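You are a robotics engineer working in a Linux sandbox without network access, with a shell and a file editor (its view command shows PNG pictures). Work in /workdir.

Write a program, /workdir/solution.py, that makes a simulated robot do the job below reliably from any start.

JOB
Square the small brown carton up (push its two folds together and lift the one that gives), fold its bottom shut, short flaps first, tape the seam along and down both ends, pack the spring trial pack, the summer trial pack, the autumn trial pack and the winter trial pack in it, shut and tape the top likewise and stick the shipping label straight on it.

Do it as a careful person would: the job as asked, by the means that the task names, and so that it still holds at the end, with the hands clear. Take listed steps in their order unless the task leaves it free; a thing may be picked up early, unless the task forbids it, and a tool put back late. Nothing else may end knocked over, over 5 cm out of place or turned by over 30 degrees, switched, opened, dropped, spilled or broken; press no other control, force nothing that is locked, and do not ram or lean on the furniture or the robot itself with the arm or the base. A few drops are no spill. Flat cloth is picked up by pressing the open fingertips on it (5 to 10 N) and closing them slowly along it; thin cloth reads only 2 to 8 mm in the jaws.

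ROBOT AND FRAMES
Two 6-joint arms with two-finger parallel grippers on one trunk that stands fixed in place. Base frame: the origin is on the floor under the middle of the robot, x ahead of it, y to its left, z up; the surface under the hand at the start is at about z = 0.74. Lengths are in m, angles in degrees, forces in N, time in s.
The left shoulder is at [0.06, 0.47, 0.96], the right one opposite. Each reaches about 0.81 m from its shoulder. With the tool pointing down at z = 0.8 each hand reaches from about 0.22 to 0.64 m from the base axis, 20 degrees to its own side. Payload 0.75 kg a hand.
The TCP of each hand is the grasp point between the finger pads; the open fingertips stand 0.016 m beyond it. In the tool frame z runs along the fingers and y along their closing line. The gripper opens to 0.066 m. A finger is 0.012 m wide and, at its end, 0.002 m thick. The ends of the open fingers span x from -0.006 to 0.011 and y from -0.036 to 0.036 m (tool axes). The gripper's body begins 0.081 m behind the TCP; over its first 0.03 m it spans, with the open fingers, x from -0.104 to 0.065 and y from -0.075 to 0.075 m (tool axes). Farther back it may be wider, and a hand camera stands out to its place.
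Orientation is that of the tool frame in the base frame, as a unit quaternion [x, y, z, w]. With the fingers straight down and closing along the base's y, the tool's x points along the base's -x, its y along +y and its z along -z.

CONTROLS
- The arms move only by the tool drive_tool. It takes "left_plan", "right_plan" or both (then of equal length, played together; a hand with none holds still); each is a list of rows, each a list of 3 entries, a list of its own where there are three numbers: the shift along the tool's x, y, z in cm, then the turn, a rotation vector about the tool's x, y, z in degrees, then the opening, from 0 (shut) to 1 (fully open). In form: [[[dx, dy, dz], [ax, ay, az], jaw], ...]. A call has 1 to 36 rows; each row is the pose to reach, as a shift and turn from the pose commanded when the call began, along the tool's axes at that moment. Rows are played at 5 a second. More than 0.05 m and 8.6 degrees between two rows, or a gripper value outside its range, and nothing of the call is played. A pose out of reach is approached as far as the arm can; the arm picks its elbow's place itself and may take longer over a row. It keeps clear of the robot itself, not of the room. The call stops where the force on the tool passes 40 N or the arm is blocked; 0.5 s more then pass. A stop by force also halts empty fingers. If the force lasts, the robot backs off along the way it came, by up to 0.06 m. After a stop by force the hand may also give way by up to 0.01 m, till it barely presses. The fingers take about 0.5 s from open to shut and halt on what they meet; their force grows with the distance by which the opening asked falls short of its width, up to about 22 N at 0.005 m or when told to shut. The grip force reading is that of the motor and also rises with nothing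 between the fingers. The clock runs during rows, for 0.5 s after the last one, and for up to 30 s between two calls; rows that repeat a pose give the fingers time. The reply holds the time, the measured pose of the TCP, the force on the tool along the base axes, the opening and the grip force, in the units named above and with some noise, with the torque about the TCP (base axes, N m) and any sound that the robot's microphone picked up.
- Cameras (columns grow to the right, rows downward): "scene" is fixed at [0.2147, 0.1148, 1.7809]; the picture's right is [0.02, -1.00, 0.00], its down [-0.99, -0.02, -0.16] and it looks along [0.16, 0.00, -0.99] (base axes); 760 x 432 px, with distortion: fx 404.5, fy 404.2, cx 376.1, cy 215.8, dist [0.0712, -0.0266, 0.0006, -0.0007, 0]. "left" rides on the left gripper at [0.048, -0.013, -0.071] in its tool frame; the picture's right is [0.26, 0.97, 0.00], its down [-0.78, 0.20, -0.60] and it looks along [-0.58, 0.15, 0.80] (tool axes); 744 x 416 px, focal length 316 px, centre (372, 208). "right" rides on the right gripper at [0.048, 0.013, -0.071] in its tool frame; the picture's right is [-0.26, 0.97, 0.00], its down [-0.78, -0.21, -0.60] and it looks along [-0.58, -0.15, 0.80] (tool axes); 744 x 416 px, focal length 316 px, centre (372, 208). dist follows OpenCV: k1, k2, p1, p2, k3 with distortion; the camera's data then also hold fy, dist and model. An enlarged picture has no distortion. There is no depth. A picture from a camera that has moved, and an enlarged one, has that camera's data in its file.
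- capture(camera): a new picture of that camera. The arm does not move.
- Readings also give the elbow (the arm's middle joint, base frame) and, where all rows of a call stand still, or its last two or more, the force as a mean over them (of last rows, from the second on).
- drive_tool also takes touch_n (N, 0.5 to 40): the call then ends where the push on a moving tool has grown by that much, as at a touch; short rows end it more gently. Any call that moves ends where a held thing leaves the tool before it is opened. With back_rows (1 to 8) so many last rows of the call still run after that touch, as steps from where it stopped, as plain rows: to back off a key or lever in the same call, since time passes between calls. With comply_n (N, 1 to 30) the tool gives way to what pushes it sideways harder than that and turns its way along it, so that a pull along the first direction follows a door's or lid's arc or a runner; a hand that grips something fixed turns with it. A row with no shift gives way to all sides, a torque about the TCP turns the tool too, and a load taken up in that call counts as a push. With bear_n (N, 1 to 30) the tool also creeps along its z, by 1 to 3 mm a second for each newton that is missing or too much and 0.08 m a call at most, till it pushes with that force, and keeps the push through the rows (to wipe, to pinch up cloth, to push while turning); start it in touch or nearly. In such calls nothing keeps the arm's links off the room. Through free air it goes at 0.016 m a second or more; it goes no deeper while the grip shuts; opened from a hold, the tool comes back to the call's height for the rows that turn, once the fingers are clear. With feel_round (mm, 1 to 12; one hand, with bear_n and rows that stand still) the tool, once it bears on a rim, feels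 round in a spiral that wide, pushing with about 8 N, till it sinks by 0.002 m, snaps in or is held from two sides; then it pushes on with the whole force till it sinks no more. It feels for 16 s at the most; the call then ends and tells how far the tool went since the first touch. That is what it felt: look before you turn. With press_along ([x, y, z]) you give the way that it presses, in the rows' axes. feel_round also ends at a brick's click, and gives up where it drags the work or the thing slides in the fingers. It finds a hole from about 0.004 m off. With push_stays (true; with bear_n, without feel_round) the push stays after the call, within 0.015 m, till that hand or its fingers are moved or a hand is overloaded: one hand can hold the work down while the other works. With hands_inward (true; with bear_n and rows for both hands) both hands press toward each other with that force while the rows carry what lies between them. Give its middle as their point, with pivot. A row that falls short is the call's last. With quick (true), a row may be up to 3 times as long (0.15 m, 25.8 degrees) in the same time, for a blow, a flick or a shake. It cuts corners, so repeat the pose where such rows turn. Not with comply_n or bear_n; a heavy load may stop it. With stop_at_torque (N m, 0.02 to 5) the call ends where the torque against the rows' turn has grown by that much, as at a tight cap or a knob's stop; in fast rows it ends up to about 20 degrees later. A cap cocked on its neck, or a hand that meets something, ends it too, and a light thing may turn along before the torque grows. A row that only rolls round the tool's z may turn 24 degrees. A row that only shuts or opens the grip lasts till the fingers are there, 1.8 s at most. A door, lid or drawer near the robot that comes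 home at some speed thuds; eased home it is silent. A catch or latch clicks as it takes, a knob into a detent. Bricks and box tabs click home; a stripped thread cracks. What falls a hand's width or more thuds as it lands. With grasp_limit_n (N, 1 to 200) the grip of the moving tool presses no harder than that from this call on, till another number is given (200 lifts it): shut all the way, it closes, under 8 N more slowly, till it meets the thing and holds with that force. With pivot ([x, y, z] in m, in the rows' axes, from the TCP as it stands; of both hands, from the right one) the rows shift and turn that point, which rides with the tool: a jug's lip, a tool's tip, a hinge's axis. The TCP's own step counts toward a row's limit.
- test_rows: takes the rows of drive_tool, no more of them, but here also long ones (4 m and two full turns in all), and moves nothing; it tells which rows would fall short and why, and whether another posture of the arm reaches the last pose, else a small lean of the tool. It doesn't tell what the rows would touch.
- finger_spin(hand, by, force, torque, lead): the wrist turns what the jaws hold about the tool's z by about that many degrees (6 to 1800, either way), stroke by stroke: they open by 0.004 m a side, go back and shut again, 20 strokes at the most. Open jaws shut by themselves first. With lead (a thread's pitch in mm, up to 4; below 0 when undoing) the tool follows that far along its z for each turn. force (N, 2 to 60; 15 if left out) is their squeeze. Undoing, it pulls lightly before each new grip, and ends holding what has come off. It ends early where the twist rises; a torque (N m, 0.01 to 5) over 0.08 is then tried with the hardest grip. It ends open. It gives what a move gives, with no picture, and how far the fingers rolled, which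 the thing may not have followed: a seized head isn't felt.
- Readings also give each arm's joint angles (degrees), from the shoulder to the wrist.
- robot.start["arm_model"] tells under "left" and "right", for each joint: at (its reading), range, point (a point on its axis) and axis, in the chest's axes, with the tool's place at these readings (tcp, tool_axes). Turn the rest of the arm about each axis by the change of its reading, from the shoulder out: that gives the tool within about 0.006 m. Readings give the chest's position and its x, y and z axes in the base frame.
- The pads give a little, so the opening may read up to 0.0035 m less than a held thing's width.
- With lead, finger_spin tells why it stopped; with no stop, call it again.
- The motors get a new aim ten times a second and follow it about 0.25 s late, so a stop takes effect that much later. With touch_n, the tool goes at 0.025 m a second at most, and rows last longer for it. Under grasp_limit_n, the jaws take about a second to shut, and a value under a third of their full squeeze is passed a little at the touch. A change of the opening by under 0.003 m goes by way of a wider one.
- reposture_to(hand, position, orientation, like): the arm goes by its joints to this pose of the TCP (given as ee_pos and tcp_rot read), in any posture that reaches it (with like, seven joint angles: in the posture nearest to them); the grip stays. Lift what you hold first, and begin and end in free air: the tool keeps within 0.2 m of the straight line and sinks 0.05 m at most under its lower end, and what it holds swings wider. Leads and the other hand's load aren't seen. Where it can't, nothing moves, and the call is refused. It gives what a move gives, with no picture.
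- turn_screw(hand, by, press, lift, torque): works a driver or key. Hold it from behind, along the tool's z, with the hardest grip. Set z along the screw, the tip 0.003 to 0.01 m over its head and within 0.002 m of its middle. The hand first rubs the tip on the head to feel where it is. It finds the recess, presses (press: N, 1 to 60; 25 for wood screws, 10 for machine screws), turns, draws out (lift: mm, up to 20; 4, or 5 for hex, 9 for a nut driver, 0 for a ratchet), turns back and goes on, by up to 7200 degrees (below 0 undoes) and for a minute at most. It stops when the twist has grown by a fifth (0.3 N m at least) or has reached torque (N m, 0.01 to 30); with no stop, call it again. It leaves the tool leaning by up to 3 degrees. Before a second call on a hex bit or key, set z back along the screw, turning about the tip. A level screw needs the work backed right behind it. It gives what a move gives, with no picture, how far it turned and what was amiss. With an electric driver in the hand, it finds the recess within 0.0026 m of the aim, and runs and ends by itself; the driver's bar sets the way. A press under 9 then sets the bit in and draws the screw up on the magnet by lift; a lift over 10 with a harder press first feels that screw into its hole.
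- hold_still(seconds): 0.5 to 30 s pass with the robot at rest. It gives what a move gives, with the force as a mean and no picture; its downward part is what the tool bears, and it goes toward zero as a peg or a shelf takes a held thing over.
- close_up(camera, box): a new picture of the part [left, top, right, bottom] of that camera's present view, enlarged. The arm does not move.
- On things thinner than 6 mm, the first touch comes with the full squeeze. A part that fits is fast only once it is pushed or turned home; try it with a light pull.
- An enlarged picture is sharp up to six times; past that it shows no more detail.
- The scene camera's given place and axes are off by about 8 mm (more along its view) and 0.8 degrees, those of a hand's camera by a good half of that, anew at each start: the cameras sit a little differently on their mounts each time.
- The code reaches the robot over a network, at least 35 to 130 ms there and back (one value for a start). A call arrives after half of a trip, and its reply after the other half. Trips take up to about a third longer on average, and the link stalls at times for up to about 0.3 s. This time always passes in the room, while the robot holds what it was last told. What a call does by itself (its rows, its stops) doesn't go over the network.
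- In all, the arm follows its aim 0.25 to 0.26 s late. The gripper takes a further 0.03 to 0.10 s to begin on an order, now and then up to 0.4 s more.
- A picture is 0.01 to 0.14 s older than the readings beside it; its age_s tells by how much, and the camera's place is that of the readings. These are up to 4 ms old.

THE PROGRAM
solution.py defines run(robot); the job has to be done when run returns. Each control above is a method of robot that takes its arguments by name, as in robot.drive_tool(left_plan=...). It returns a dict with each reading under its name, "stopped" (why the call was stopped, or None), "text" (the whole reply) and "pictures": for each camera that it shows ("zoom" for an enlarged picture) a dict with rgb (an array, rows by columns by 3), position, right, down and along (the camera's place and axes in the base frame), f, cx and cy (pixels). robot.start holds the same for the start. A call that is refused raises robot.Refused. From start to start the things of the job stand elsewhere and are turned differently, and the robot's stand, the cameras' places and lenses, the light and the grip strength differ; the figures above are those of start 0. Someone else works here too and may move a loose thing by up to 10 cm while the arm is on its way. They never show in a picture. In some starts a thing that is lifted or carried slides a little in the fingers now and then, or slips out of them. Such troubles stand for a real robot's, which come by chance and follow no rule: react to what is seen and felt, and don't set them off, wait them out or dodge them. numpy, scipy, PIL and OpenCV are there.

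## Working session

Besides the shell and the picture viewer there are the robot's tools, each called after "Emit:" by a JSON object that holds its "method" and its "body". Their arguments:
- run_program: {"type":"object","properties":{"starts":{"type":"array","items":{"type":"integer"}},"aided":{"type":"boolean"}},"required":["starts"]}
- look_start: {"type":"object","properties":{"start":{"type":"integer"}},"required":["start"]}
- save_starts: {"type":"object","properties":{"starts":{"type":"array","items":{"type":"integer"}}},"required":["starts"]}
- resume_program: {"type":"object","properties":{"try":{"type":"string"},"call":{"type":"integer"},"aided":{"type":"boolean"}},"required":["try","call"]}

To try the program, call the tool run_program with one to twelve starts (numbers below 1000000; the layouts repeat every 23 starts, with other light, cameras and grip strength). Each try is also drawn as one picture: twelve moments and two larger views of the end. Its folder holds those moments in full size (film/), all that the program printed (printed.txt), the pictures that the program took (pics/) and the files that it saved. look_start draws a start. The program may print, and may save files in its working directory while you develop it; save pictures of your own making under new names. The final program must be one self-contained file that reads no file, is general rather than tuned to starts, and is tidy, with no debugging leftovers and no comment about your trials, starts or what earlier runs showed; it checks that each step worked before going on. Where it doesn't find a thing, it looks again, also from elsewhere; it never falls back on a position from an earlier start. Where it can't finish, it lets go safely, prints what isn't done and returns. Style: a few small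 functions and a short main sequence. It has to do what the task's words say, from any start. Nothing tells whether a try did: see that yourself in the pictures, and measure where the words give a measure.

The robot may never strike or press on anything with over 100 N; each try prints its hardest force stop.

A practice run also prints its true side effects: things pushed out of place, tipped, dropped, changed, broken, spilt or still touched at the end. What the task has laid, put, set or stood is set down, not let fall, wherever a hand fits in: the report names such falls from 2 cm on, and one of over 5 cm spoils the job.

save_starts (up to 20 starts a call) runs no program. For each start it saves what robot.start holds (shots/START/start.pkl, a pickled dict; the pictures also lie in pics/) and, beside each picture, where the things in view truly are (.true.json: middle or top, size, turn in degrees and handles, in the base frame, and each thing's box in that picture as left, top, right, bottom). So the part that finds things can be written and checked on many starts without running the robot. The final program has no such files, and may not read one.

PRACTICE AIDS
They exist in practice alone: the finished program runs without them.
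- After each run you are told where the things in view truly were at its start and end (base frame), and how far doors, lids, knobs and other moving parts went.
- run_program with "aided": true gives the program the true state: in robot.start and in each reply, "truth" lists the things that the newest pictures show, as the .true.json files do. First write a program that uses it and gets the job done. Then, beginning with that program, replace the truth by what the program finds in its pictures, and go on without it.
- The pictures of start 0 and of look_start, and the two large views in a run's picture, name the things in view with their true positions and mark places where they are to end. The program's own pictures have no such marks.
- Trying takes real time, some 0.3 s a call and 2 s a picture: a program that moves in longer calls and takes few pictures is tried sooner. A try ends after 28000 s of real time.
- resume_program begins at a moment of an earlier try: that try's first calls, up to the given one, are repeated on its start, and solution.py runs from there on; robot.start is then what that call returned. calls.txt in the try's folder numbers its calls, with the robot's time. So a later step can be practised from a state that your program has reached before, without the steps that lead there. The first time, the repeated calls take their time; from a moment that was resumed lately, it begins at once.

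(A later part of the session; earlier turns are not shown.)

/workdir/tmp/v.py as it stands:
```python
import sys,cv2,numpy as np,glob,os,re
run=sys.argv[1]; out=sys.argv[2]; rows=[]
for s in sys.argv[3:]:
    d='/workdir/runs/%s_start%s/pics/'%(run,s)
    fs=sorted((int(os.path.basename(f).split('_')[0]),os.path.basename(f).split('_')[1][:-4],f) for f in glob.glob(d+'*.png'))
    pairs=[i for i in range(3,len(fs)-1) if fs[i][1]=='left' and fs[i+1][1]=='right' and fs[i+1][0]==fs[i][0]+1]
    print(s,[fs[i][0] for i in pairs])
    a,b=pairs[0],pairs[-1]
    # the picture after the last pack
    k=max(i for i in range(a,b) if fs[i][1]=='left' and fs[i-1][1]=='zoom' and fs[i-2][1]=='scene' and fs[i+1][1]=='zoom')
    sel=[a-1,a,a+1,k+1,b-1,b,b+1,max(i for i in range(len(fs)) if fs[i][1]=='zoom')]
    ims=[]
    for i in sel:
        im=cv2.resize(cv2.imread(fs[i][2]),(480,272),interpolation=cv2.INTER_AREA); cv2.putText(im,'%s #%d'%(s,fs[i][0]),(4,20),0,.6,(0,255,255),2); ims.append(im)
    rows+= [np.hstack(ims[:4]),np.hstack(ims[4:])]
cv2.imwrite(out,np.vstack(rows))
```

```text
truly, at the start (base frame, m): small brown carton middle [0.459, -0.066, 0.742], turned -104.0 degrees; spring trial pack middle [0.283, 0.343, 0.76], turned -18.0 degrees; small brown carton inside top [0.416, -0.055, 0.818], turned -104.0 degrees; summer trial pack middle [0.338, 0.15, 0.76], turned -15.0 degrees; autumn trial pack middle [0.476, 0.328, 0.76], turned -133.0 degrees; winter trial pack middle [0.464, 0.158, 0.76], turned -41.0 degrees; shipping label middle [0.617, 0.159, 0.815], turned -76.0 degrees; small brown carton front bottom flap middle [0.373, -0.044, 0.742], turned to 0.0 degrees (shut 90.0, open 0.0); small brown carton left bottom flap middle [0.385, -0.011, 0.748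], turned to 0.0 degrees (shut 90.0, open 0.0); small brown carton back bottom flap middle [0.336, -0.19, 0.751], turned to 0.0 degrees (shut 90.0, open 0.0); small brown carton left wall middle [0.468, -0.032, 0.748], turned to 2.0 degrees (shut 90.0, open 0.0); small brown carton back wall middle [0.422, -0.211, 0.751], turned to 178.0 degrees (shut 90.0, open 0.0); small brown carton left top flap middle [0.55, -0.053, 0.748], turned to 0.0 degrees (shut 90.0, open 0.0); small brown carton front top flap middle [0.545, -0.088, 0.742], turned to 0.0 degrees (shut 90.0, open 0.0); small brown carton back top flap middle [0.508, -0.233, 0.751], turned to 0.0 degrees (shut 90.0, open 0.0); label feeder middle [0.642, 0.165, 0.777], turned -76.0 degrees
truly, at the end (base frame, m): small brown carton middle [0.432, -0.088, 0.792], turned -46.0 degrees; shipping label middle [0.4, -0.124, 0.845], turned -136.0 degrees; red tape gun middle [0.407, -0.493, 0.769], turned 23.0 degrees; small brown carton back top flap middle [0.349, -0.168, 0.843], turned to 89.8 degrees (shut 90.0, open 0.0); small brown carton back wall middle [0.321, -0.195, 0.792], turned to 90.2 degrees (shut 90.0, open 0.0); small brown carton right top flap middle [0.428, -0.195, 0.839], turned to 90.0 degrees (shut 90.0, open 0.0); small brown carton right wall middle [0.454, -0.222, 0.792], turned to 89.8 degrees (shut 90.0, open 0.0); small brown carton front top flap middle [0.405, -0.114, 0.843], turned to 90.3 degrees (shut 90.0, open 0.0); small brown carton left top flap middle [0.326, -0.088, 0.839], turned to 90.0 degrees (shut 90.0, open 0.0); small brown carton left wall middle [0.3, -0.06, 0.792], turned to 89.8 degrees (shut 90.0, open 0.0)
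truly, parts that move: small brown carton front bottom flap turns from 90 (shut) to 0 (open) degrees: 0 at the start, 0 to 90.3 on the way, 90 at the end; small brown carton left bottom flap turns from 90 (shut) to 0 (open) degrees: 0 at the start, -8.2 to 104.8 on the way, 89.7 at the end; small brown carton back bottom flap turns from 90 (shut) to 0 (open) degrees: 0 at the start, 0 to 90.3 on the way, 90 at the end; small brown carton left wall turns from 90 (shut) to 0 (open) degrees: 2 at the start, 2 to 135 on the way, 89.8 at the end; small brown carton back wall turns from 90 (shut) to 0 (open) degrees: 178 at the start, 45 to 178 on the way, 90.2 at the end; small brown carton left top flap turns from 90 (shut) to 0 (open) degrees: 0 at the start, 0 to 98 on the way, 90 at the end; small brown carton front top flap turns from 90 (shut) to 0 (open) degrees: 0 at the start, -46.4 to 90.3 on the way, 90.3 at the end; small brown carton back top flap turns from 90 (shut) to 0 (open) degrees: 0 at the start, -3.7 to 90.3 on the way, 89.8 at the end
The label lies 0.4 degrees off the carton's length.
The carton is packed, taped and labelled.

start 315: the program ran to its end; ended at 1025 s after 622 calls; force stops 0; side effects: none; picture: runs/109_start315/film.png
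truly, at the start (base frame, m): small brown carton middle [0.361, -0.102, 0.742], turned -94.0 degrees; spring trial pack middle [0.299, 0.165, 0.76], turned -164.0 degrees; small brown carton inside top [0.317, -0.099, 0.818], turned -94.0 degrees; summer trial pack middle [0.489, 0.309, 0.76], turned -56.0 degrees; autumn trial pack middle [0.506, 0.165, 0.76], turned 118.0 degrees; winter trial pack middle [0.321, 0.291, 0.76], turned 90.0 degrees; shipping label middle [0.615, 0.195, 0.815], turned -99.0 degrees; small brown carton left wall middle [0.364, -0.067, 0.748], turned to 2.0 degrees (shut 90.0, open 0.0); small brown carton left bottom flap middle [0.279, -0.062, 0.748], turned to 0.0 degrees (shut 90.0, open 0.0); small brown carton front bottom flap middle [0.273, -0.097, 0.742], turned to 0.0 degrees (shut 90.0, open 0.0); small brown carton left top flap middle [0.449, -0.073, 0.748], turned to 0.0 degrees (shut 90.0, open 0.0); small brown carton front top flap middle [0.45, -0.108, 0.742], turned to 0.0 degrees (shut 90.0, open 0.0); small brown carton back wall middle [0.352, -0.252, 0.751], turned to 178.0 degrees (shut 90.0, open 0.0); small brown carton back bottom flap middle [0.263, -0.246, 0.751], turned to 0.0 degrees (shut 90.0, open 0.0); small brown carton back top flap middle [0.44, -0.258, 0.751], turned to 0.0 degrees (shut 90.0, open 0.0); label feeder middle [0.641, 0.191, 0.777], turned -99.0 degrees
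truly, at the end (base frame, m): small brown carton middle [0.428, -0.09, 0.792], turned -46.0 degrees; shipping label middle [0.396, -0.126, 0.845], turned -136.0 degrees; small brown carton back top flap middle [0.346, -0.171, 0.843], turned to 90.0 degrees (shut 90.0, open 0.0); small brown carton back wall middle [0.318, -0.197, 0.792], turned to 90.9 degrees (shut 90.0, open 0.0); small brown carton right top flap middle [0.423, -0.197, 0.839], turned to 90.0 degrees (shut 90.0, open 0.0); red tape gun middle [0.45, -0.51, 0.769], turned 10.0 degrees; small brown carton right wall middle [0.45, -0.224, 0.792], turned to 89.1 degrees (shut 90.0, open 0.0); small brown carton front top flap middle [0.4, -0.116, 0.843], turned to 90.3 degrees (shut 90.0, open 0.0); small brown carton left top flap middle [0.322, -0.09, 0.839], turned to 90.0 degrees (shut 90.0, open 0.0); small brown carton left wall middle [0.296, -0.062, 0.792], turned to 89.1 degrees (shut 90.0, open 0.0)
truly, parts that move: small brown carton left wall turns from 90 (shut) to 0 (open) degrees: 2 at the start, 2 to 135 on the way, 89.1 at the end; small brown carton left bottom flap turns from 90 (shut) to 0 (open) degrees: 0 at the start, -8 to 105 on the way, 89.7 at the end; small brown carton front bottom flap turns from 90 (shut) to 0 (open) degrees: 0 at the start, 0 to 90.3 on the way, 90 at the end; small brown carton left top flap turns from 90 (shut) to 0 (open) degrees: 0 at the start, 0 to 98 on the way, 90 at the end; small brown carton front top flap turns from 90 (shut) to 0 (open) degrees: 0 at the start, -50.7 to 90.3 on the way, 90.3 at the end; small brown carton back wall turns from 90 (shut) to 0 (open) degrees: 178 at the start, 45 to 178 on the way, 90.9 at the end; small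 brown carton back bottom flap turns from 90 (shut) to 0 (open) degrees: 0 at the start, 0 to 90.3 on the way, 90 at the end; small brown carton back top flap turns from 90 (shut) to 0 (open) degrees: 0 at the start, -3.5 to 90.3 on the way, 90 at the end
set aside: the spring pack is not between the fingers
The label lies 0.2 degrees off the carton's length.
The carton is packed, taped and labelled.

start 316: the program ran to its end; ended at 1140 s after 694 calls; force stops 0; side effects: none; picture: runs/109_start316/film.png
truly, at the start (base frame, m): small brown carton middle [0.45, -0.045, 0.742], turned -90.0 degrees; spring trial pack middle [0.491, 0.368, 0.76], turned -33.0 degrees; small brown carton inside top [0.405, -0.045, 0.818], turned -90.0 degrees; summer trial pack middle [0.389, 0.096, 0.76], turned 90.0 degrees; autumn trial pack middle [0.331, 0.26, 0.76], turned -12.0 degrees; winter trial pack middle [0.502, 0.12, 0.76], turned -88.0 degrees; shipping label middle [0.605, 0.23, 0.815], turned -90.0 degrees; small brown carton left bottom flap middle [0.365, -0.01, 0.748], turned to 0.0 degrees (shut 90.0, open 0.0); small brown carton front bottom flap middle [0.361, -0.045, 0.742], turned to 0.0 degrees (shut 90.0, open 0.0); small brown carton left wall middle [0.45, -0.01, 0.748], turned to 2.0 degrees (shut 90.0, open 0.0); small brown carton back bottom flap middle [0.361, -0.195, 0.751], turned to 0.0 degrees (shut 90.0, open 0.0); small brown carton back wall middle [0.45, -0.195, 0.751], turned to 178.0 degrees (shut 90.0, open 0.0); small brown carton left top flap middle [0.535, -0.01, 0.748], turned to 0.0 degrees (shut 90.0, open 0.0); small brown carton front top flap middle [0.539, -0.045, 0.742], turned to 0.0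 degrees (shut 90.0, open 0.0); small brown carton back top flap middle [0.539, -0.195, 0.751], turned to 0.0 degrees (shut 90.0, open 0.0); label feeder middle [0.631, 0.23, 0.777], turned -90.0 degrees
truly, at the end (base frame, m): small brown carton middle [0.427, -0.091, 0.792], turned -47.0 degrees; shipping label middle [0.393, -0.128, 0.845], turned -138.0 degrees; small brown carton back top flap middle [0.343, -0.17, 0.843], turned to 90.1 degrees (shut 90.0, open 0.0); small brown carton back wall middle [0.315, -0.196, 0.792], turned to 90.6 degrees (shut 90.0, open 0.0); small brown carton right top flap middle [0.42, -0.198, 0.839], turned to 90.0 degrees (shut 90.0, open 0.0); red tape gun middle [0.465, -0.465, 0.769], turned 17.0 degrees; small brown carton right wall middle [0.446, -0.226, 0.792], turned to 89.4 degrees (shut 90.0, open 0.0); small brown carton front top flap middle [0.399, -0.117, 0.843], turned to 90.3 degrees (shut 90.0, open 0.0); small brown carton left top flap middle [0.321, -0.089, 0.839], turned to 90.0 degrees (shut 90.0, open 0.0); small brown carton left wall middle [0.295, -0.062, 0.792], turned to 89.4 degrees (shut 90.0, open 0.0)
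truly, parts that move: small brown carton left bottom flap turns from 90 (shut) to 0 (open) degrees: 0 at the start, -6.7 to 105.1 on the way, 89.7 at the end; small brown carton front bottom flap turns from 90 (shut) to 0 (open) degrees: 0 at the start, 0 to 90.3 on the way, 90 at the end; small brown carton left wall turns from 90 (shut) to 0 (open) degrees: 2 at the start, 2 to 135 on the way, 89.4 at the end; small brown carton back bottom flap turns from 90 (shut) to 0 (open) degrees: 0 at the start, 0 to 90.3 on the way, 90 at the end; small brown carton back wall turns from 90 (shut) to 0 (open) degrees: 178 at the start, 45 to 178 on the way, 90.6 at the end; small brown carton left top flap turns from 90 (shut) to 0 (open) degrees: 0 at the start, 0 to 98.1 on the way, 90 at the end; small brown carton front top flap turns from 90 (shut) to 0 (open) degrees: 0 at the start, -53.2 to 90.3 on the way, 90.3 at the end; small brown carton back top flap turns from 90 (shut) to 0 (open) degrees: 0 at the start, -3.9 to 90.3 on the way, 90.1 at the end
set aside: the summer pack is not between the fingers
set aside: the summer pack has slipped out of the fingers
tape seam: the tape gun has slipped out of the fingers
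The label lies 0.3 degrees off the carton's length.
The carton is packed, taped and labelled.

start 317: the program ran to its end; ended at 1031 s after 606 calls; force stops 0; side effects: none; picture: runs/109_start317/film.png
truly, at the start (base frame, m): small brown carton middle [0.406, -0.092, 0.742], turned -67.0 degrees; spring trial pack middle [0.382, 0.418, 0.76], turned 66.0 degrees; small brown carton inside top [0.365, -0.11, 0.818], turned -67.0 degrees; summer trial pack middle [0.458, 0.211, 0.76], turned -89.0 degrees; autumn trial pack middle [0.318, 0.137, 0.76], turned 31.0 degrees; winter trial pack middle [0.381, 0.31, 0.76], turned 60.0 degrees; shipping label middle [0.588, 0.171, 0.815], turned -94.0 degrees; small brown carton left wall middle [0.392, -0.06, 0.748], turned to 2.0 degrees (shut 90.0, open 0.0); small brown carton left bottom flap middle [0.314, -0.093, 0.748], turned to 0.0 degrees (shut 90.0, open 0.0); small brown carton front bottom flap middle [0.324, -0.127, 0.742], turned to 0.0 degrees (shut 90.0, open 0.0); small brown carton left top flap middle [0.47, -0.027, 0.748], turned to 0.0 degrees (shut 90.0, open 0.0); small brown carton front top flap middle [0.487, -0.057, 0.742], turned to 0.0 degrees (shut 90.0, open 0.0); small brown carton back wall middle [0.465, -0.23, 0.751], turned to 178.0 degrees (shut 90.0, open 0.0); small brown carton back bottom flap middle [0.383, -0.265, 0.751], turned to 0.0 degrees (shut 90.0, open 0.0); small brown carton back top flap middle [0.546, -0.195, 0.751], turned to 0.0 degrees (shut 90.0, open 0.0); label feeder middle [0.614, 0.17, 0.777], turned -94.0 degrees
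truly, at the end (base frame, m): small brown carton middle [0.434, -0.093, 0.792], turned -47.0 degrees; shipping label middle [0.406, -0.131, 0.845], turned -138.0 degrees; small brown carton back top flap middle [0.351, -0.173, 0.843], turned to 90.0 degrees (shut 90.0, open 0.0); red tape gun middle [0.444, -0.419, 0.769], turned 23.0 degrees; small brown carton back wall middle [0.323, -0.199, 0.792], turned to 90.9 degrees (shut 90.0, open 0.0); small brown carton right top flap middle [0.428, -0.2, 0.839], turned to 90.0 degrees (shut 90.0, open 0.0); small brown carton right wall middle [0.455, -0.228, 0.792], turned to 89.1 degrees (shut 90.0, open 0.0); small brown carton front top flap middle [0.406, -0.119, 0.843], turned to 90.3 degrees (shut 90.0, open 0.0); small brown carton left top flap middle [0.329, -0.092, 0.839], turned to 90.0 degrees (shut 90.0, open 0.0); small brown carton left wall middle [0.302, -0.064, 0.792], turned to 89.1 degrees (shut 90.0, open 0.0)
truly, parts that move: small brown carton left wall turns from 90 (shut) to 0 (open) degrees: 2 at the start, 2 to 135 on the way, 89.1 at the end; small brown carton left bottom flap turns from 90 (shut) to 0 (open) degrees: 0 at the start, -5.8 to 106.2 on the way, 89.7 at the end; small brown carton front bottom flap turns from 90 (shut) to 0 (open) degrees: 0 at the start, 0 to 90.3 on the way, 90 at the end; small brown carton left top flap turns from 90 (shut) to 0 (open) degrees: 0 at the start, 0 to 98 on the way, 90 at the end; small brown carton front top flap turns from 90 (shut) to 0 (open) degrees: 0 at the start, -51 to 90.3 on the way, 90.3 at the end; small brown carton back wall turns from 90 (shut) to 0 (open) degrees: 178 at the start, 45 to 178 on the way, 90.9 at the end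; small brown carton back bottom flap turns from 90 (shut) to 0 (open) degrees: 0 at the start, 0 to 90.3 on the way, 90 at the end; small brown carton back top flap turns from 90 (shut) to 0 (open) degrees: 0 at the start, -3.9 to 90.3 on the way, 90 at the end
set aside: the autumn pack has slipped out of the fingers
The label lies 0.3 degrees off the carton's length.
The carton is packed, taped and labelled.

start 318: the program ran to its end; ended at 1040 s after 607 calls; force stops 0; side effects: none; picture: runs/109_start318/film.png
truly, at the start (base frame, m): small brown carton middle [0.434, -0.071, 0.742], turned -62.0 degrees; spring trial pack middle [0.413, 0.264, 0.76], turned -78.0 degrees; small brown carton inside top [0.395, -0.092, 0.818], turned -62.0 degrees; summer trial pack middle [0.383, 0.127, 0.76], turned 3.0 degrees; autumn trial pack middle [0.527, 0.279, 0.76], turned -93.0 degrees; winter trial pack middle [0.493, 0.145, 0.76], turned -29.0 degrees; shipping label middle [0.664, 0.191, 0.815], turned -101.0 degrees; small brown carton left bottom flap middle [0.343, -0.079, 0.748], turned to 0.0 degrees (shut 90.0, open 0.0); small brown carton left wall middle [0.418, -0.04, 0.748], turned to 2.0 degrees (shut 90.0, open 0.0); small brown carton front bottom flap middle [0.356, -0.112, 0.742], turned to 0.0 degrees (shut 90.0, open 0.0); small brown carton left top flap middle [0.493, 0.0, 0.748], turned to 0.0 degrees (shut 90.0, open 0.0); small brown carton front top flap middle [0.513, -0.03, 0.742], turned to 0.0 degrees (shut 90.0, open 0.0); small brown carton back bottom flap middle [0.425, -0.245, 0.751], turned to 0.0 degrees (shut 90.0, open 0.0); small brown carton back wall middle [0.504, -0.204, 0.751],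 turned to 178.0 degrees (shut 90.0, open 0.0); small brown carton back top flap middle [0.583, -0.163, 0.751], turned to 0.0 degrees (shut 90.0, open 0.0); label feeder middle [0.69, 0.186, 0.777], turned -101.0 degrees
truly, at the end (base frame, m): small brown carton middle [0.462, -0.086, 0.792], turned -46.0 degrees; shipping label middle [0.434, -0.122, 0.845], turned -135.0 degrees; small brown carton back top flap middle [0.381, -0.167, 0.843], turned to 89.9 degrees (shut 90.0, open 0.0); small brown carton back wall middle [0.353, -0.194, 0.792], turned to 90.6 degrees (shut 90.0, open 0.0); small brown carton right top flap middle [0.459, -0.193, 0.839], turned to 90.0 degrees (shut 90.0, open 0.0); red tape gun middle [0.523, -0.42, 0.769], turned 36.0 degrees; small brown carton right wall middle [0.486, -0.22, 0.792], turned to 89.4 degrees (shut 90.0, open 0.0); small brown carton left top flap middle [0.357, -0.087, 0.839], turned to 90.0 degrees (shut 90.0, open 0.0); small brown carton front top flap middle [0.435, -0.112, 0.843], turned to 90.3 degrees (shut 90.0, open 0.0); small brown carton left wall middle [0.33, -0.06, 0.792], turned to 89.4 degrees (shut 90.0, open 0.0)
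truly, parts that move: small brown carton left bottom flap turns from 90 (shut) to 0 (open) degrees: 0 at the start, -3.8 to 105.5 on the way, 89.7 at the end; small brown carton left wall turns from 90 (shut) to 0 (open) degrees: 2 at the start, 2 to 132.3 on the way, 89.4 at the end; small brown carton front bottom flap turns from 90 (shut) to 0 (open) degrees: 0 at the start, -1.5 to 90.3 on the way, 90 at the end; small brown carton left top flap turns from 90 (shut) to 0 (open) degrees: 0 at the start, 0 to 98 on the way, 90 at the end; small brown carton front top flap turns from 90 (shut) to 0 (open) degrees: 0 at the start, -45.2 to 90.3 on the way, 90.3 at the end; small brown carton back bottom flap turns from 90 (shut) to 0 (open) degrees: 0 at the start, -1.5 to 90.3 on the way, 90 at the end; small brown carton back wall turns from 90 (shut) to 0 (open) degrees: 178 at the start, 47.7 to 178 on the way, 90.6 at the end; small brown carton back top flap turns from 90 (shut) to 0 (open) degrees: 0 at the start, -3.9 to 90.3 on the way, 89.9 at the end
The label lies 0.6 degrees off the carton's length.
The carton is packed, taped and labelled.

start 319: the program ran to its end; ended at 1038 s after 596 calls; force stops 0; side effects: none; picture: runs/109_start319/film.png
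truly, at the start (base frame, m): spring trial pack middle [0.305, 0.27, 0.76], turned -88.0 degrees; small brown carton inside top [0.355, -0.045, 0.818], turned -90.0 degrees; summer trial pack middle [0.377, 0.191, 0.76], turned -106.0 degrees; autumn trial pack middle [0.43, 0.27, 0.76], turned -91.0 degrees; winter trial pack middle [0.441, 0.348, 0.76], turned 96.0 degrees; shipping label middle [0.555, 0.23, 0.815], turned -90.0 degrees; small brown carton left bottom flap middle [0.315, -0.01, 0.748], turned to 0.0 degrees (shut 90.0, open 0.0); small brown carton front bottom flap middle [0.311, -0.045, 0.742], turned to 0.0 degrees (shut 90.0, open 0.0); small brown carton left wall middle [0.4, -0.01, 0.748], turned to 2.0 degrees (shut 90.0, open 0.0); small brown carton back bottom flap middle [0.311, -0.195, 0.751], turned to 0.0 degrees (shut 90.0, open 0.0); label feeder middle [0.581, 0.23, 0.777], turned -90.0 degrees; small brown carton back wall middle [0.4, -0.195, 0.751], turned to 178.0 degrees (shut 90.0, open 0.0); small brown carton left top flap middle [0.485, -0.01, 0.748], turned to 0.0 degrees (shut 90.0, open 0.0); small brown carton front top flap middle [0.489, -0.045, 0.742], turned to 0.0 degrees (shut 90.0, open 0.0); small brown carton back top flap middle [0.489, -0.195, 0.751], turned to 0.0 degrees (shut 90.0, open 0.0)
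truly, at the end (base frame, m): small brown carton middle [0.429, -0.089, 0.792], turned -47.0 degrees; shipping label middle [0.394, -0.124, 0.845], turned -137.0 degrees; red tape gun middle [0.419, -0.471, 0.769], turned 14.0 degrees; small brown carton back wall middle [0.318, -0.195, 0.792], turned to 90.2 degrees (shut 90.0, open 0.0); small brown carton back top flap middle [0.345, -0.169, 0.843], turned to 89.8 degrees (shut 90.0, open 0.0); small brown carton right top flap middle [0.424, -0.196, 0.839], turned to 90.0 degrees (shut 90.0, open 0.0); small brown carton right wall middle [0.45, -0.224, 0.792], turned to 89.8 degrees (shut 90.0, open 0.0)
truly, parts that move: small brown carton left bottom flap turns from 90 (shut) to 0 (open) degrees: 0 at the start, -6.6 to 104.7 on the way, 89.7 at the end; small brown carton front bottom flap turns from 90 (shut) to 0 (open) degrees: 0 at the start, -1.5 to 90.3 on the way, 90 at the end; small brown carton left wall turns from 90 (shut) to 0 (open) degrees: 2 at the start, 2 to 135 on the way, 89.8 at the end; small brown carton back bottom flap turns from 90 (shut) to 0 (open) degrees: 0 at the start, -1.5 to 90.3 on the way, 90 at the end; small brown carton back wall turns from 90 (shut) to 0 (open) degrees: 178 at the start, 45 to 178 on the way, 90.2 at the end; small brown carton left top flap turns from 90 (shut) to 0 (open) degrees: 0 at the start, 0 to 98 on the way, 90 at the end; small brown carton front top flap turns from 90 (shut) to 0 (open) degrees: 0 at the start, -50.3 to 90.3 on the way, 90.3 at the end; small brown carton back top flap turns from 90 (shut) to 0 (open) degrees: 0 at the start, -3.7 to 90.3 on the way, 89.8 at the end
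The label lies 0.3 degrees off the carton's length.
The carton is packed, taped and labelled.

start 320: the program ran to its end; ended at 1057 s after 610 calls; force stops 0; side effects: none; picture: runs/109_start320/film.png
truly, at the start (base frame, m): spring trial pack middle [0.394, 0.375, 0.76], turned 46.0 degrees; small brown carton inside top [0.368, -0.083, 0.818], turned -82.0 degrees; summer trial pack middle [0.333, 0.224, 0.76], turned -175.0 degrees; autumn trial pack middle [0.417, 0.261, 0.76], turned 5.0 degrees; winter trial pack middle [0.439, 0.14, 0.76], turned -23.0 degrees; shipping label middle [0.543, 0.276, 0.815], turned -90.0 degrees; label feeder middle [0.569, 0.276, 0.777], turned -90.0 degrees; small brown carton left bottom flap middle [0.323, -0.054, 0.748], turned to 0.0 degrees (shut 90.0, open 0.0); small brown carton front bottom flap middle [0.324, -0.089, 0.742], turned to 0.0 degrees (shut 90.0, open 0.0); small brown carton left wall middle [0.407, -0.043, 0.748], turned to 2.0 degrees (shut 90.0, open 0.0); small brown carton back bottom flap middle [0.344, -0.238, 0.751], turned to 0.0 degrees (shut 90.0, open 0.0); small brown carton left top flap middle [0.491, -0.031, 0.748], turned to 0.0 degrees (shut 90.0, open 0.0); small brown carton back wall middle [0.432, -0.226, 0.751], turned to 178.0 degrees (shut 90.0, open 0.0); small brown carton front top flap middle [0.5, -0.065, 0.742], turned to 0.0 degrees (shut 90.0, open 0.0); small brown carton back top flap middle [0.52, -0.214, 0.751], turned to 0.0 degrees (shut 90.0, open 0.0)
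truly, at the end (base frame, m): small brown carton middle [0.436, -0.091, 0.792], turned -47.0 degrees; shipping label middle [0.401, -0.127, 0.845], turned -137.0 degrees; red tape gun middle [0.444, -0.426, 0.769], turned 22.0 degrees; label feeder middle [0.569, 0.276, 0.777], turned -90.0 degrees; small brown carton back wall middle [0.324, -0.196, 0.792], turned to 90.3 degrees (shut 90.0, open 0.0); small brown carton back top flap middle [0.352, -0.17, 0.843], turned to 90.1 degrees (shut 90.0, open 0.0); small brown carton right top flap middle [0.43, -0.197, 0.839], turned to 90.0 degrees (shut 90.0, open 0.0); small brown carton right wall middle [0.456, -0.225, 0.792], turned to 89.7 degrees (shut 90.0, open 0.0)
truly, parts that move: small brown carton left bottom flap turns from 90 (shut) to 0 (open) degrees: 0 at the start, -7.6 to 104.8 on the way, 89.7 at the end; small brown carton front bottom flap turns from 90 (shut) to 0 (open) degrees: 0 at the start, 0 to 90.3 on the way, 90 at the end; small brown carton left wall turns from 90 (shut) to 0 (open) degrees: 2 at the start, 2 to 135 on the way, 89.7 at the end; small brown carton back bottom flap turns from 90 (shut) to 0 (open) degrees: 0 at the start, 0 to 90.3 on the way, 90 at the end; small brown carton left top flap turns from 90 (shut) to 0 (open) degrees: 0 at the start, 0 to 98 on the way, 90 at the end; small brown carton back wall turns from 90 (shut) to 0 (open) degrees: 178 at the start, 45 to 178 on the way, 90.3 at the end; small brown carton front top flap turns from 90 (shut) to 0 (open) degrees: 0 at the start, -47.5 to 90.3 on the way, 90.3 at the end; small brown carton back top flap turns from 90 (shut) to 0 (open) degrees: 0 at the start, -3.5 to 90.3 on the way, 90.1 at the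 end
The label lies 0.3 degrees off the carton's length.
The carton is packed, taped and labelled.

start 323: the program ran to its end; ended at 1020 s after 609 calls; force stops 0; side effects: none; picture: runs/109_start323/film.png
truly, at the start (base frame, m): small brown carton middle [0.471, -0.083, 0.742], turned -66.0 degrees; spring trial pack middle [0.389, 0.313, 0.76], turned -138.0 degrees; small brown carton inside top [0.43, -0.101, 0.818], turned -66.0 degrees; summer trial pack middle [0.411, 0.158, 0.76], turned 133.0 degrees; autumn trial pack middle [0.486, 0.291, 0.76], turned -173.0 degrees; winter trial pack middle [0.525, 0.174, 0.76], turned -89.0 degrees; shipping label middle [0.652, 0.165, 0.815], turned -118.0 degrees; small brown carton left bottom flap middle [0.379, -0.085, 0.748], turned to 0.0 degrees (shut 90.0, open 0.0); small brown carton front bottom flap middle [0.389, -0.119, 0.742], turned to 0.0 degrees (shut 90.0, open 0.0); small brown carton left wall middle [0.456, -0.051, 0.748], turned to 2.0 degrees (shut 90.0, open 0.0); small brown carton back bottom flap middle [0.449, -0.256, 0.751], turned to 0.0 degrees (shut 90.0, open 0.0); small brown carton left top flap middle [0.534, -0.017, 0.748], turned to 0.0 degrees (shut 90.0, open 0.0); small brown carton back wall middle [0.531, -0.22, 0.751], turned to 178.0 degrees (shut 90.0, open 0.0); small brown carton front top flap middle [0.552, -0.047, 0.742], turned to 0.0 degrees (shut 90.0, open 0.0); small brown carton back top flap middle [0.612, -0.184, 0.751], turned to 0.0 degrees (shut 90.0, open 0.0); label feeder middle [0.675, 0.153, 0.777], turned -118.0 degrees
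truly, at the end (base frame, m): small brown carton middle [0.462, -0.09, 0.792], turned -46.0 degrees; shipping label middle [0.432, -0.131, 0.845], turned -136.0 degrees; small brown carton back top flap middle [0.38, -0.171, 0.843], turned to 89.8 degrees (shut 90.0, open 0.0); small brown carton back wall middle [0.353, -0.198, 0.792], turned to 90.5 degrees (shut 90.0, open 0.0); small brown carton right top flap middle [0.459, -0.197, 0.839], turned to 90.0 degrees (shut 90.0, open 0.0); small brown carton right wall middle [0.486, -0.224, 0.792], turned to 89.5 degrees (shut 90.0, open 0.0); small brown carton left top flap middle [0.356, -0.091, 0.839], turned to 90.0 degrees (shut 90.0, open 0.0); small brown carton front top flap middle [0.435, -0.117, 0.843], turned to 90.3 degrees (shut 90.0, open 0.0); small brown carton left wall middle [0.33, -0.064, 0.792], turned to 89.5 degrees (shut 90.0, open 0.0); red tape gun middle [0.604, -0.486, 0.769], turned 24.0 degrees; small brown carton left bottom flap middle [0.356, -0.091, 0.745], turned to 89.7 degrees (shut 90.0, open 0.0)
truly, parts that move: small brown carton left bottom flap turns from 90 (shut) to 0 (open) degrees: 0 at the start, -9 to 105.1 on the way, 89.7 at the end; small brown carton front bottom flap turns from 90 (shut) to 0 (open) degrees: 0 at the start, 0 to 90.3 on the way, 90 at the end; small brown carton left wall turns from 90 (shut) to 0 (open) degrees: 2 at the start, 2 to 135 on the way, 89.5 at the end; small brown carton back bottom flap turns from 90 (shut) to 0 (open) degrees: 0 at the start, -1.6 to 90.3 on the way, 90 at the end; small brown carton left top flap turns from 90 (shut) to 0 (open) degrees: 0 at the start, 0 to 98 on the way, 90 at the end; small brown carton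 back wall turns from 90 (shut) to 0 (open) degrees: 178 at the start, 45 to 178 on the way, 90.5 at the end; small brown carton front top flap turns from 90 (shut) to 0 (open) degrees: 0 at the start, -50.5 to 90.3 on the way, 90.3 at the end; small brown carton back top flap turns from 90 (shut) to 0 (open) degrees: 0 at the start, -3.8 to 90.3 on the way, 89.8 at the end
set aside: the summer pack is not between the fingers
The label lies 0.0 degrees off the carton's length.
The carton is packed, taped and labelled.
```

```bash
cd /workdir && python3 tmp/v.py 109 tmp/a.png 311 312 313 314; python3 tmp/v.py 109 tmp/b.png 315 316 317 318;  python3 tmp/v.py 109 tmp/c.png 319 320 323; cmp solution.py runs/109_start323/solution.py && cmp solution.py runs/108_start298/solution.py && echo same; grep -v "^The " runs/10[89]_start*/printed.txt
```

```text
311 [391, 675]
312 [361, 631]
313 [363, 639]
314 [350, 627]
315 [365, 626]
316 [435, 700]
317 [351, 616]
318 [349, 615]
319 [325, 607]
320 [352, 620]
323 [357, 617]
same
runs/108_start299/printed.txt:pack: a finger has come down on the spring pack
runs/108_start299/printed.txt:pack: the autumn pack has slipped out of the fingers
runs/108_start302/printed.txt:pack: the winter pack has slipped out of the fingers
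runs/108_start303/printed.txt:tape seam: the tape does not run along the seam and down both ends
runs/108_start304/printed.txt:pack: the spring pack is not between the fingers
runs/108_start304/printed.txt:pack: the autumn pack has slipped out of the fingers
runs/108_start305/printed.txt:pack: a finger has come down on the winter pack
runs/108_start306/printed.txt:set aside: the winter pack has slipped out of the fingers
runs/108_start306/printed.txt:square up: the carton has sprung back
runs/108_start307/printed.txt:tape seam: the tape gun has slipped out of the fingers
runs/108_start307/printed.txt:pack: the autumn pack is not between the fingers
runs/108_start308/printed.txt:pack: the autumn pack is not between the fingers
runs/108_start309/printed.txt:pack: the spring pack has slipped out of the fingers
runs/109_start311/printed.txt:set aside: the fingers do not get at the winter pack
runs/109_start311/printed.txt:pack: the summer pack is not between the fingers
runs/109_start315/printed.txt:set aside: the spring pack is not between the fingers
runs/109_start316/printed.txt:set aside: the summer pack is not between the fingers
runs/109_start316/printed.txt:set aside: the summer pack has slipped out of the fingers
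runs/109_start316/printed.txt:tape seam: the tape gun has slipped out of the fingers
runs/109_start317/printed.txt:set aside: the autumn pack has slipped out of the fingers
runs/109_start323/printed.txt:set aside: the summer pack is not between the fingers
```

View /workdir/tmp/a.png

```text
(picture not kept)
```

View /workdir/tmp/b.png

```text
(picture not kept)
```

View /workdir/tmp/c.png

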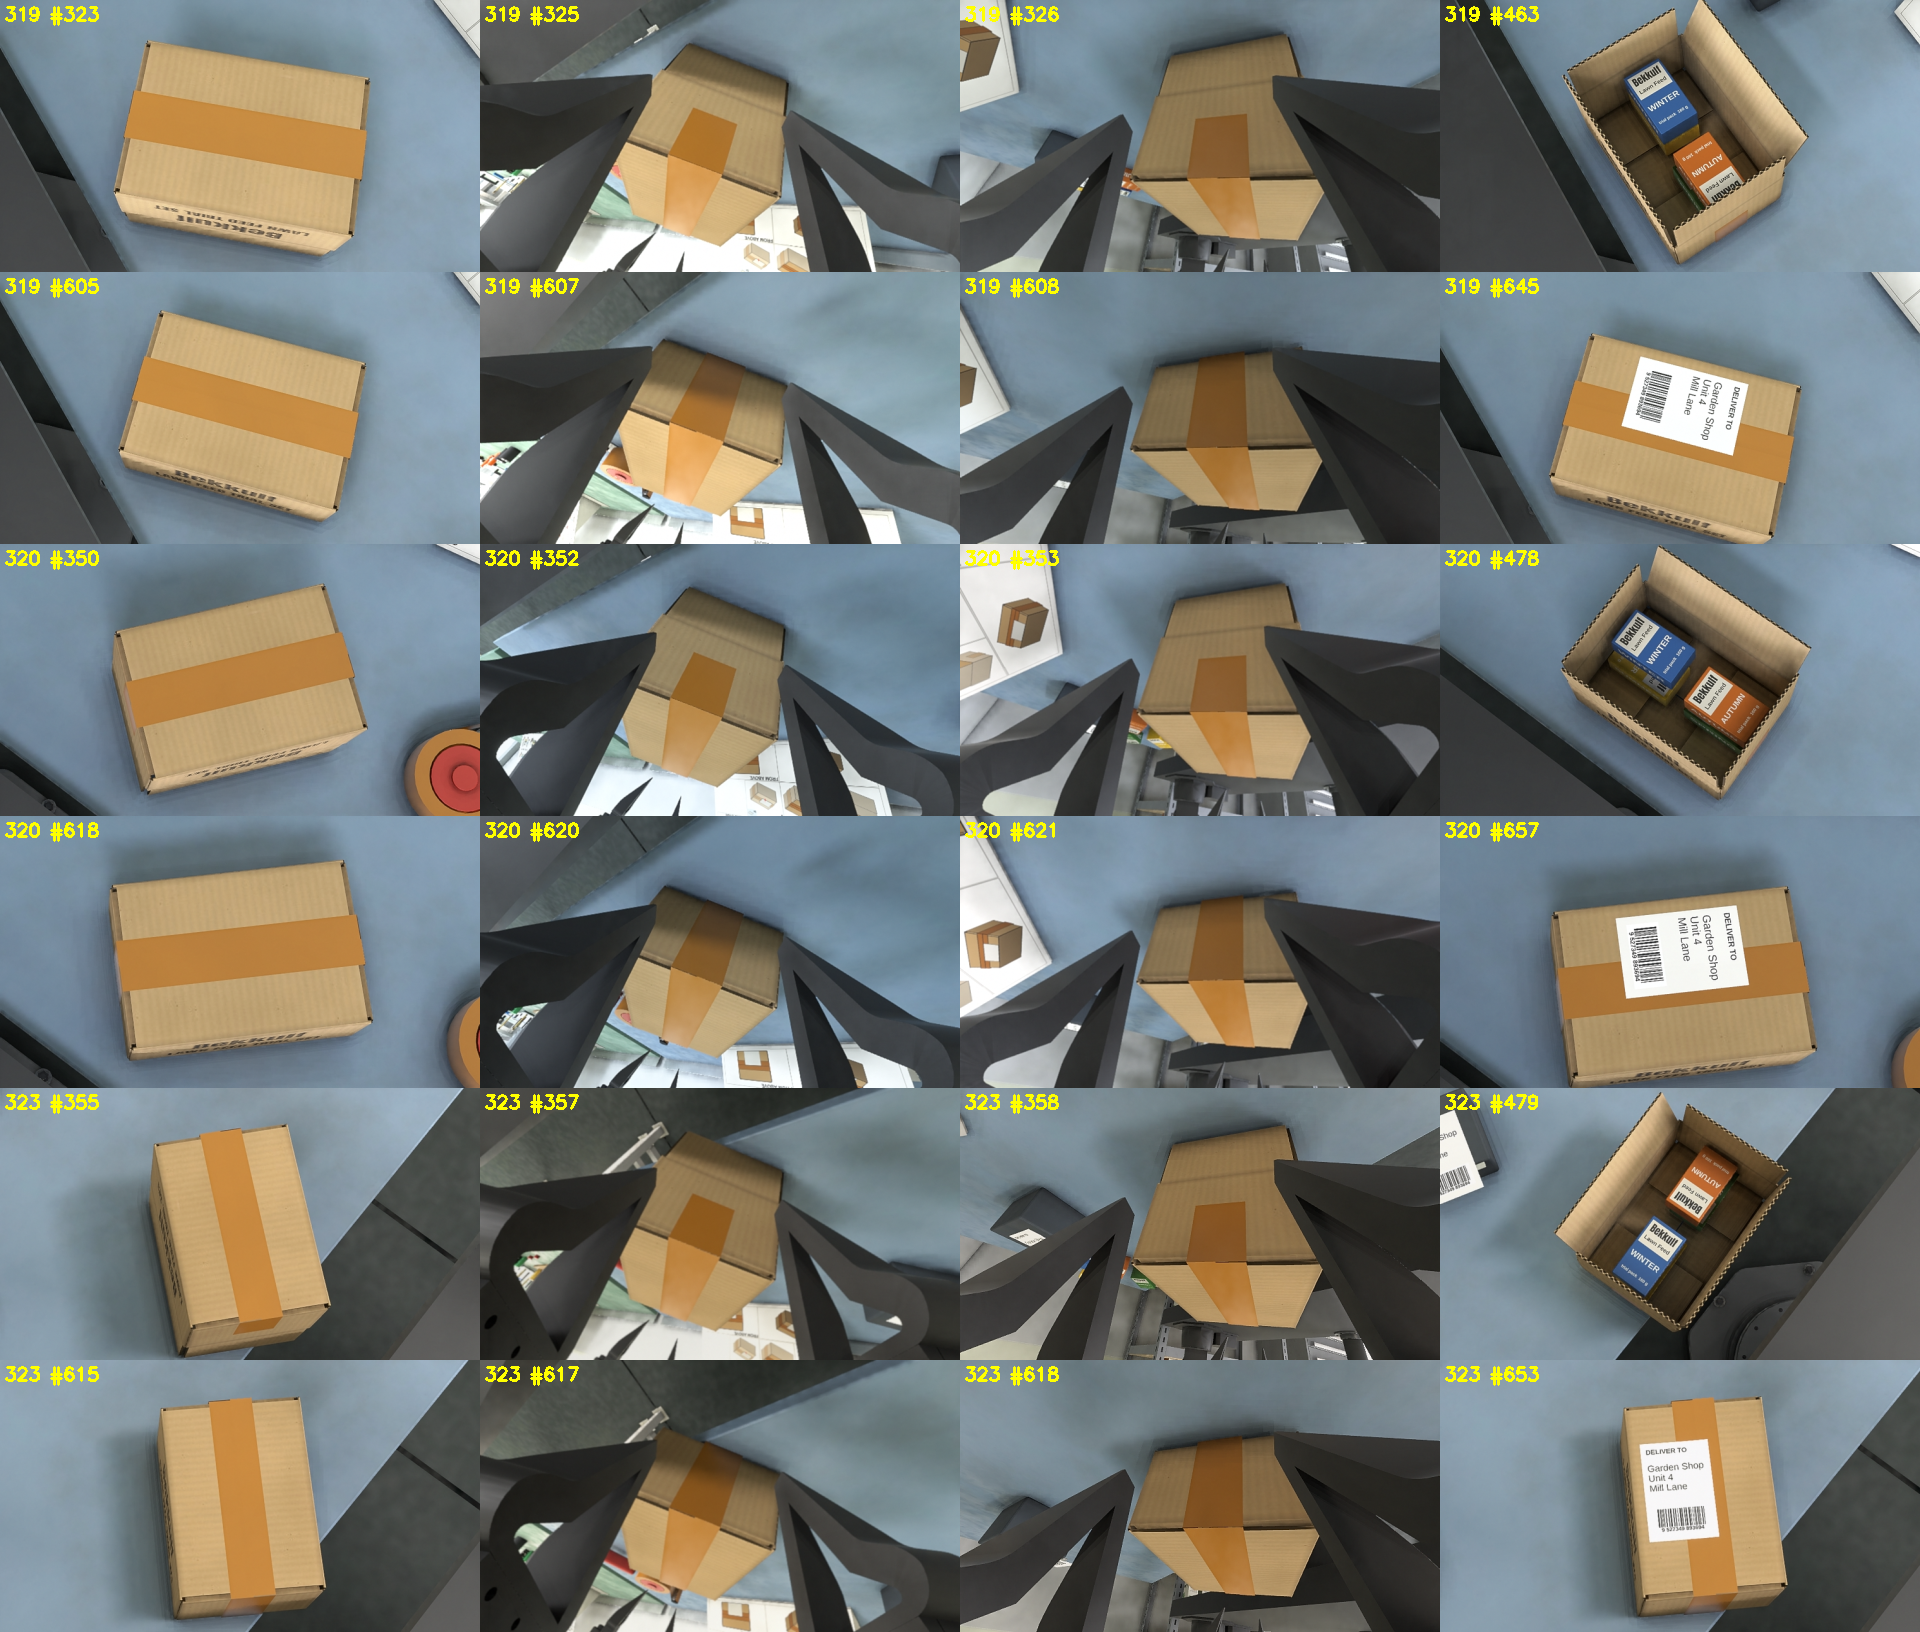

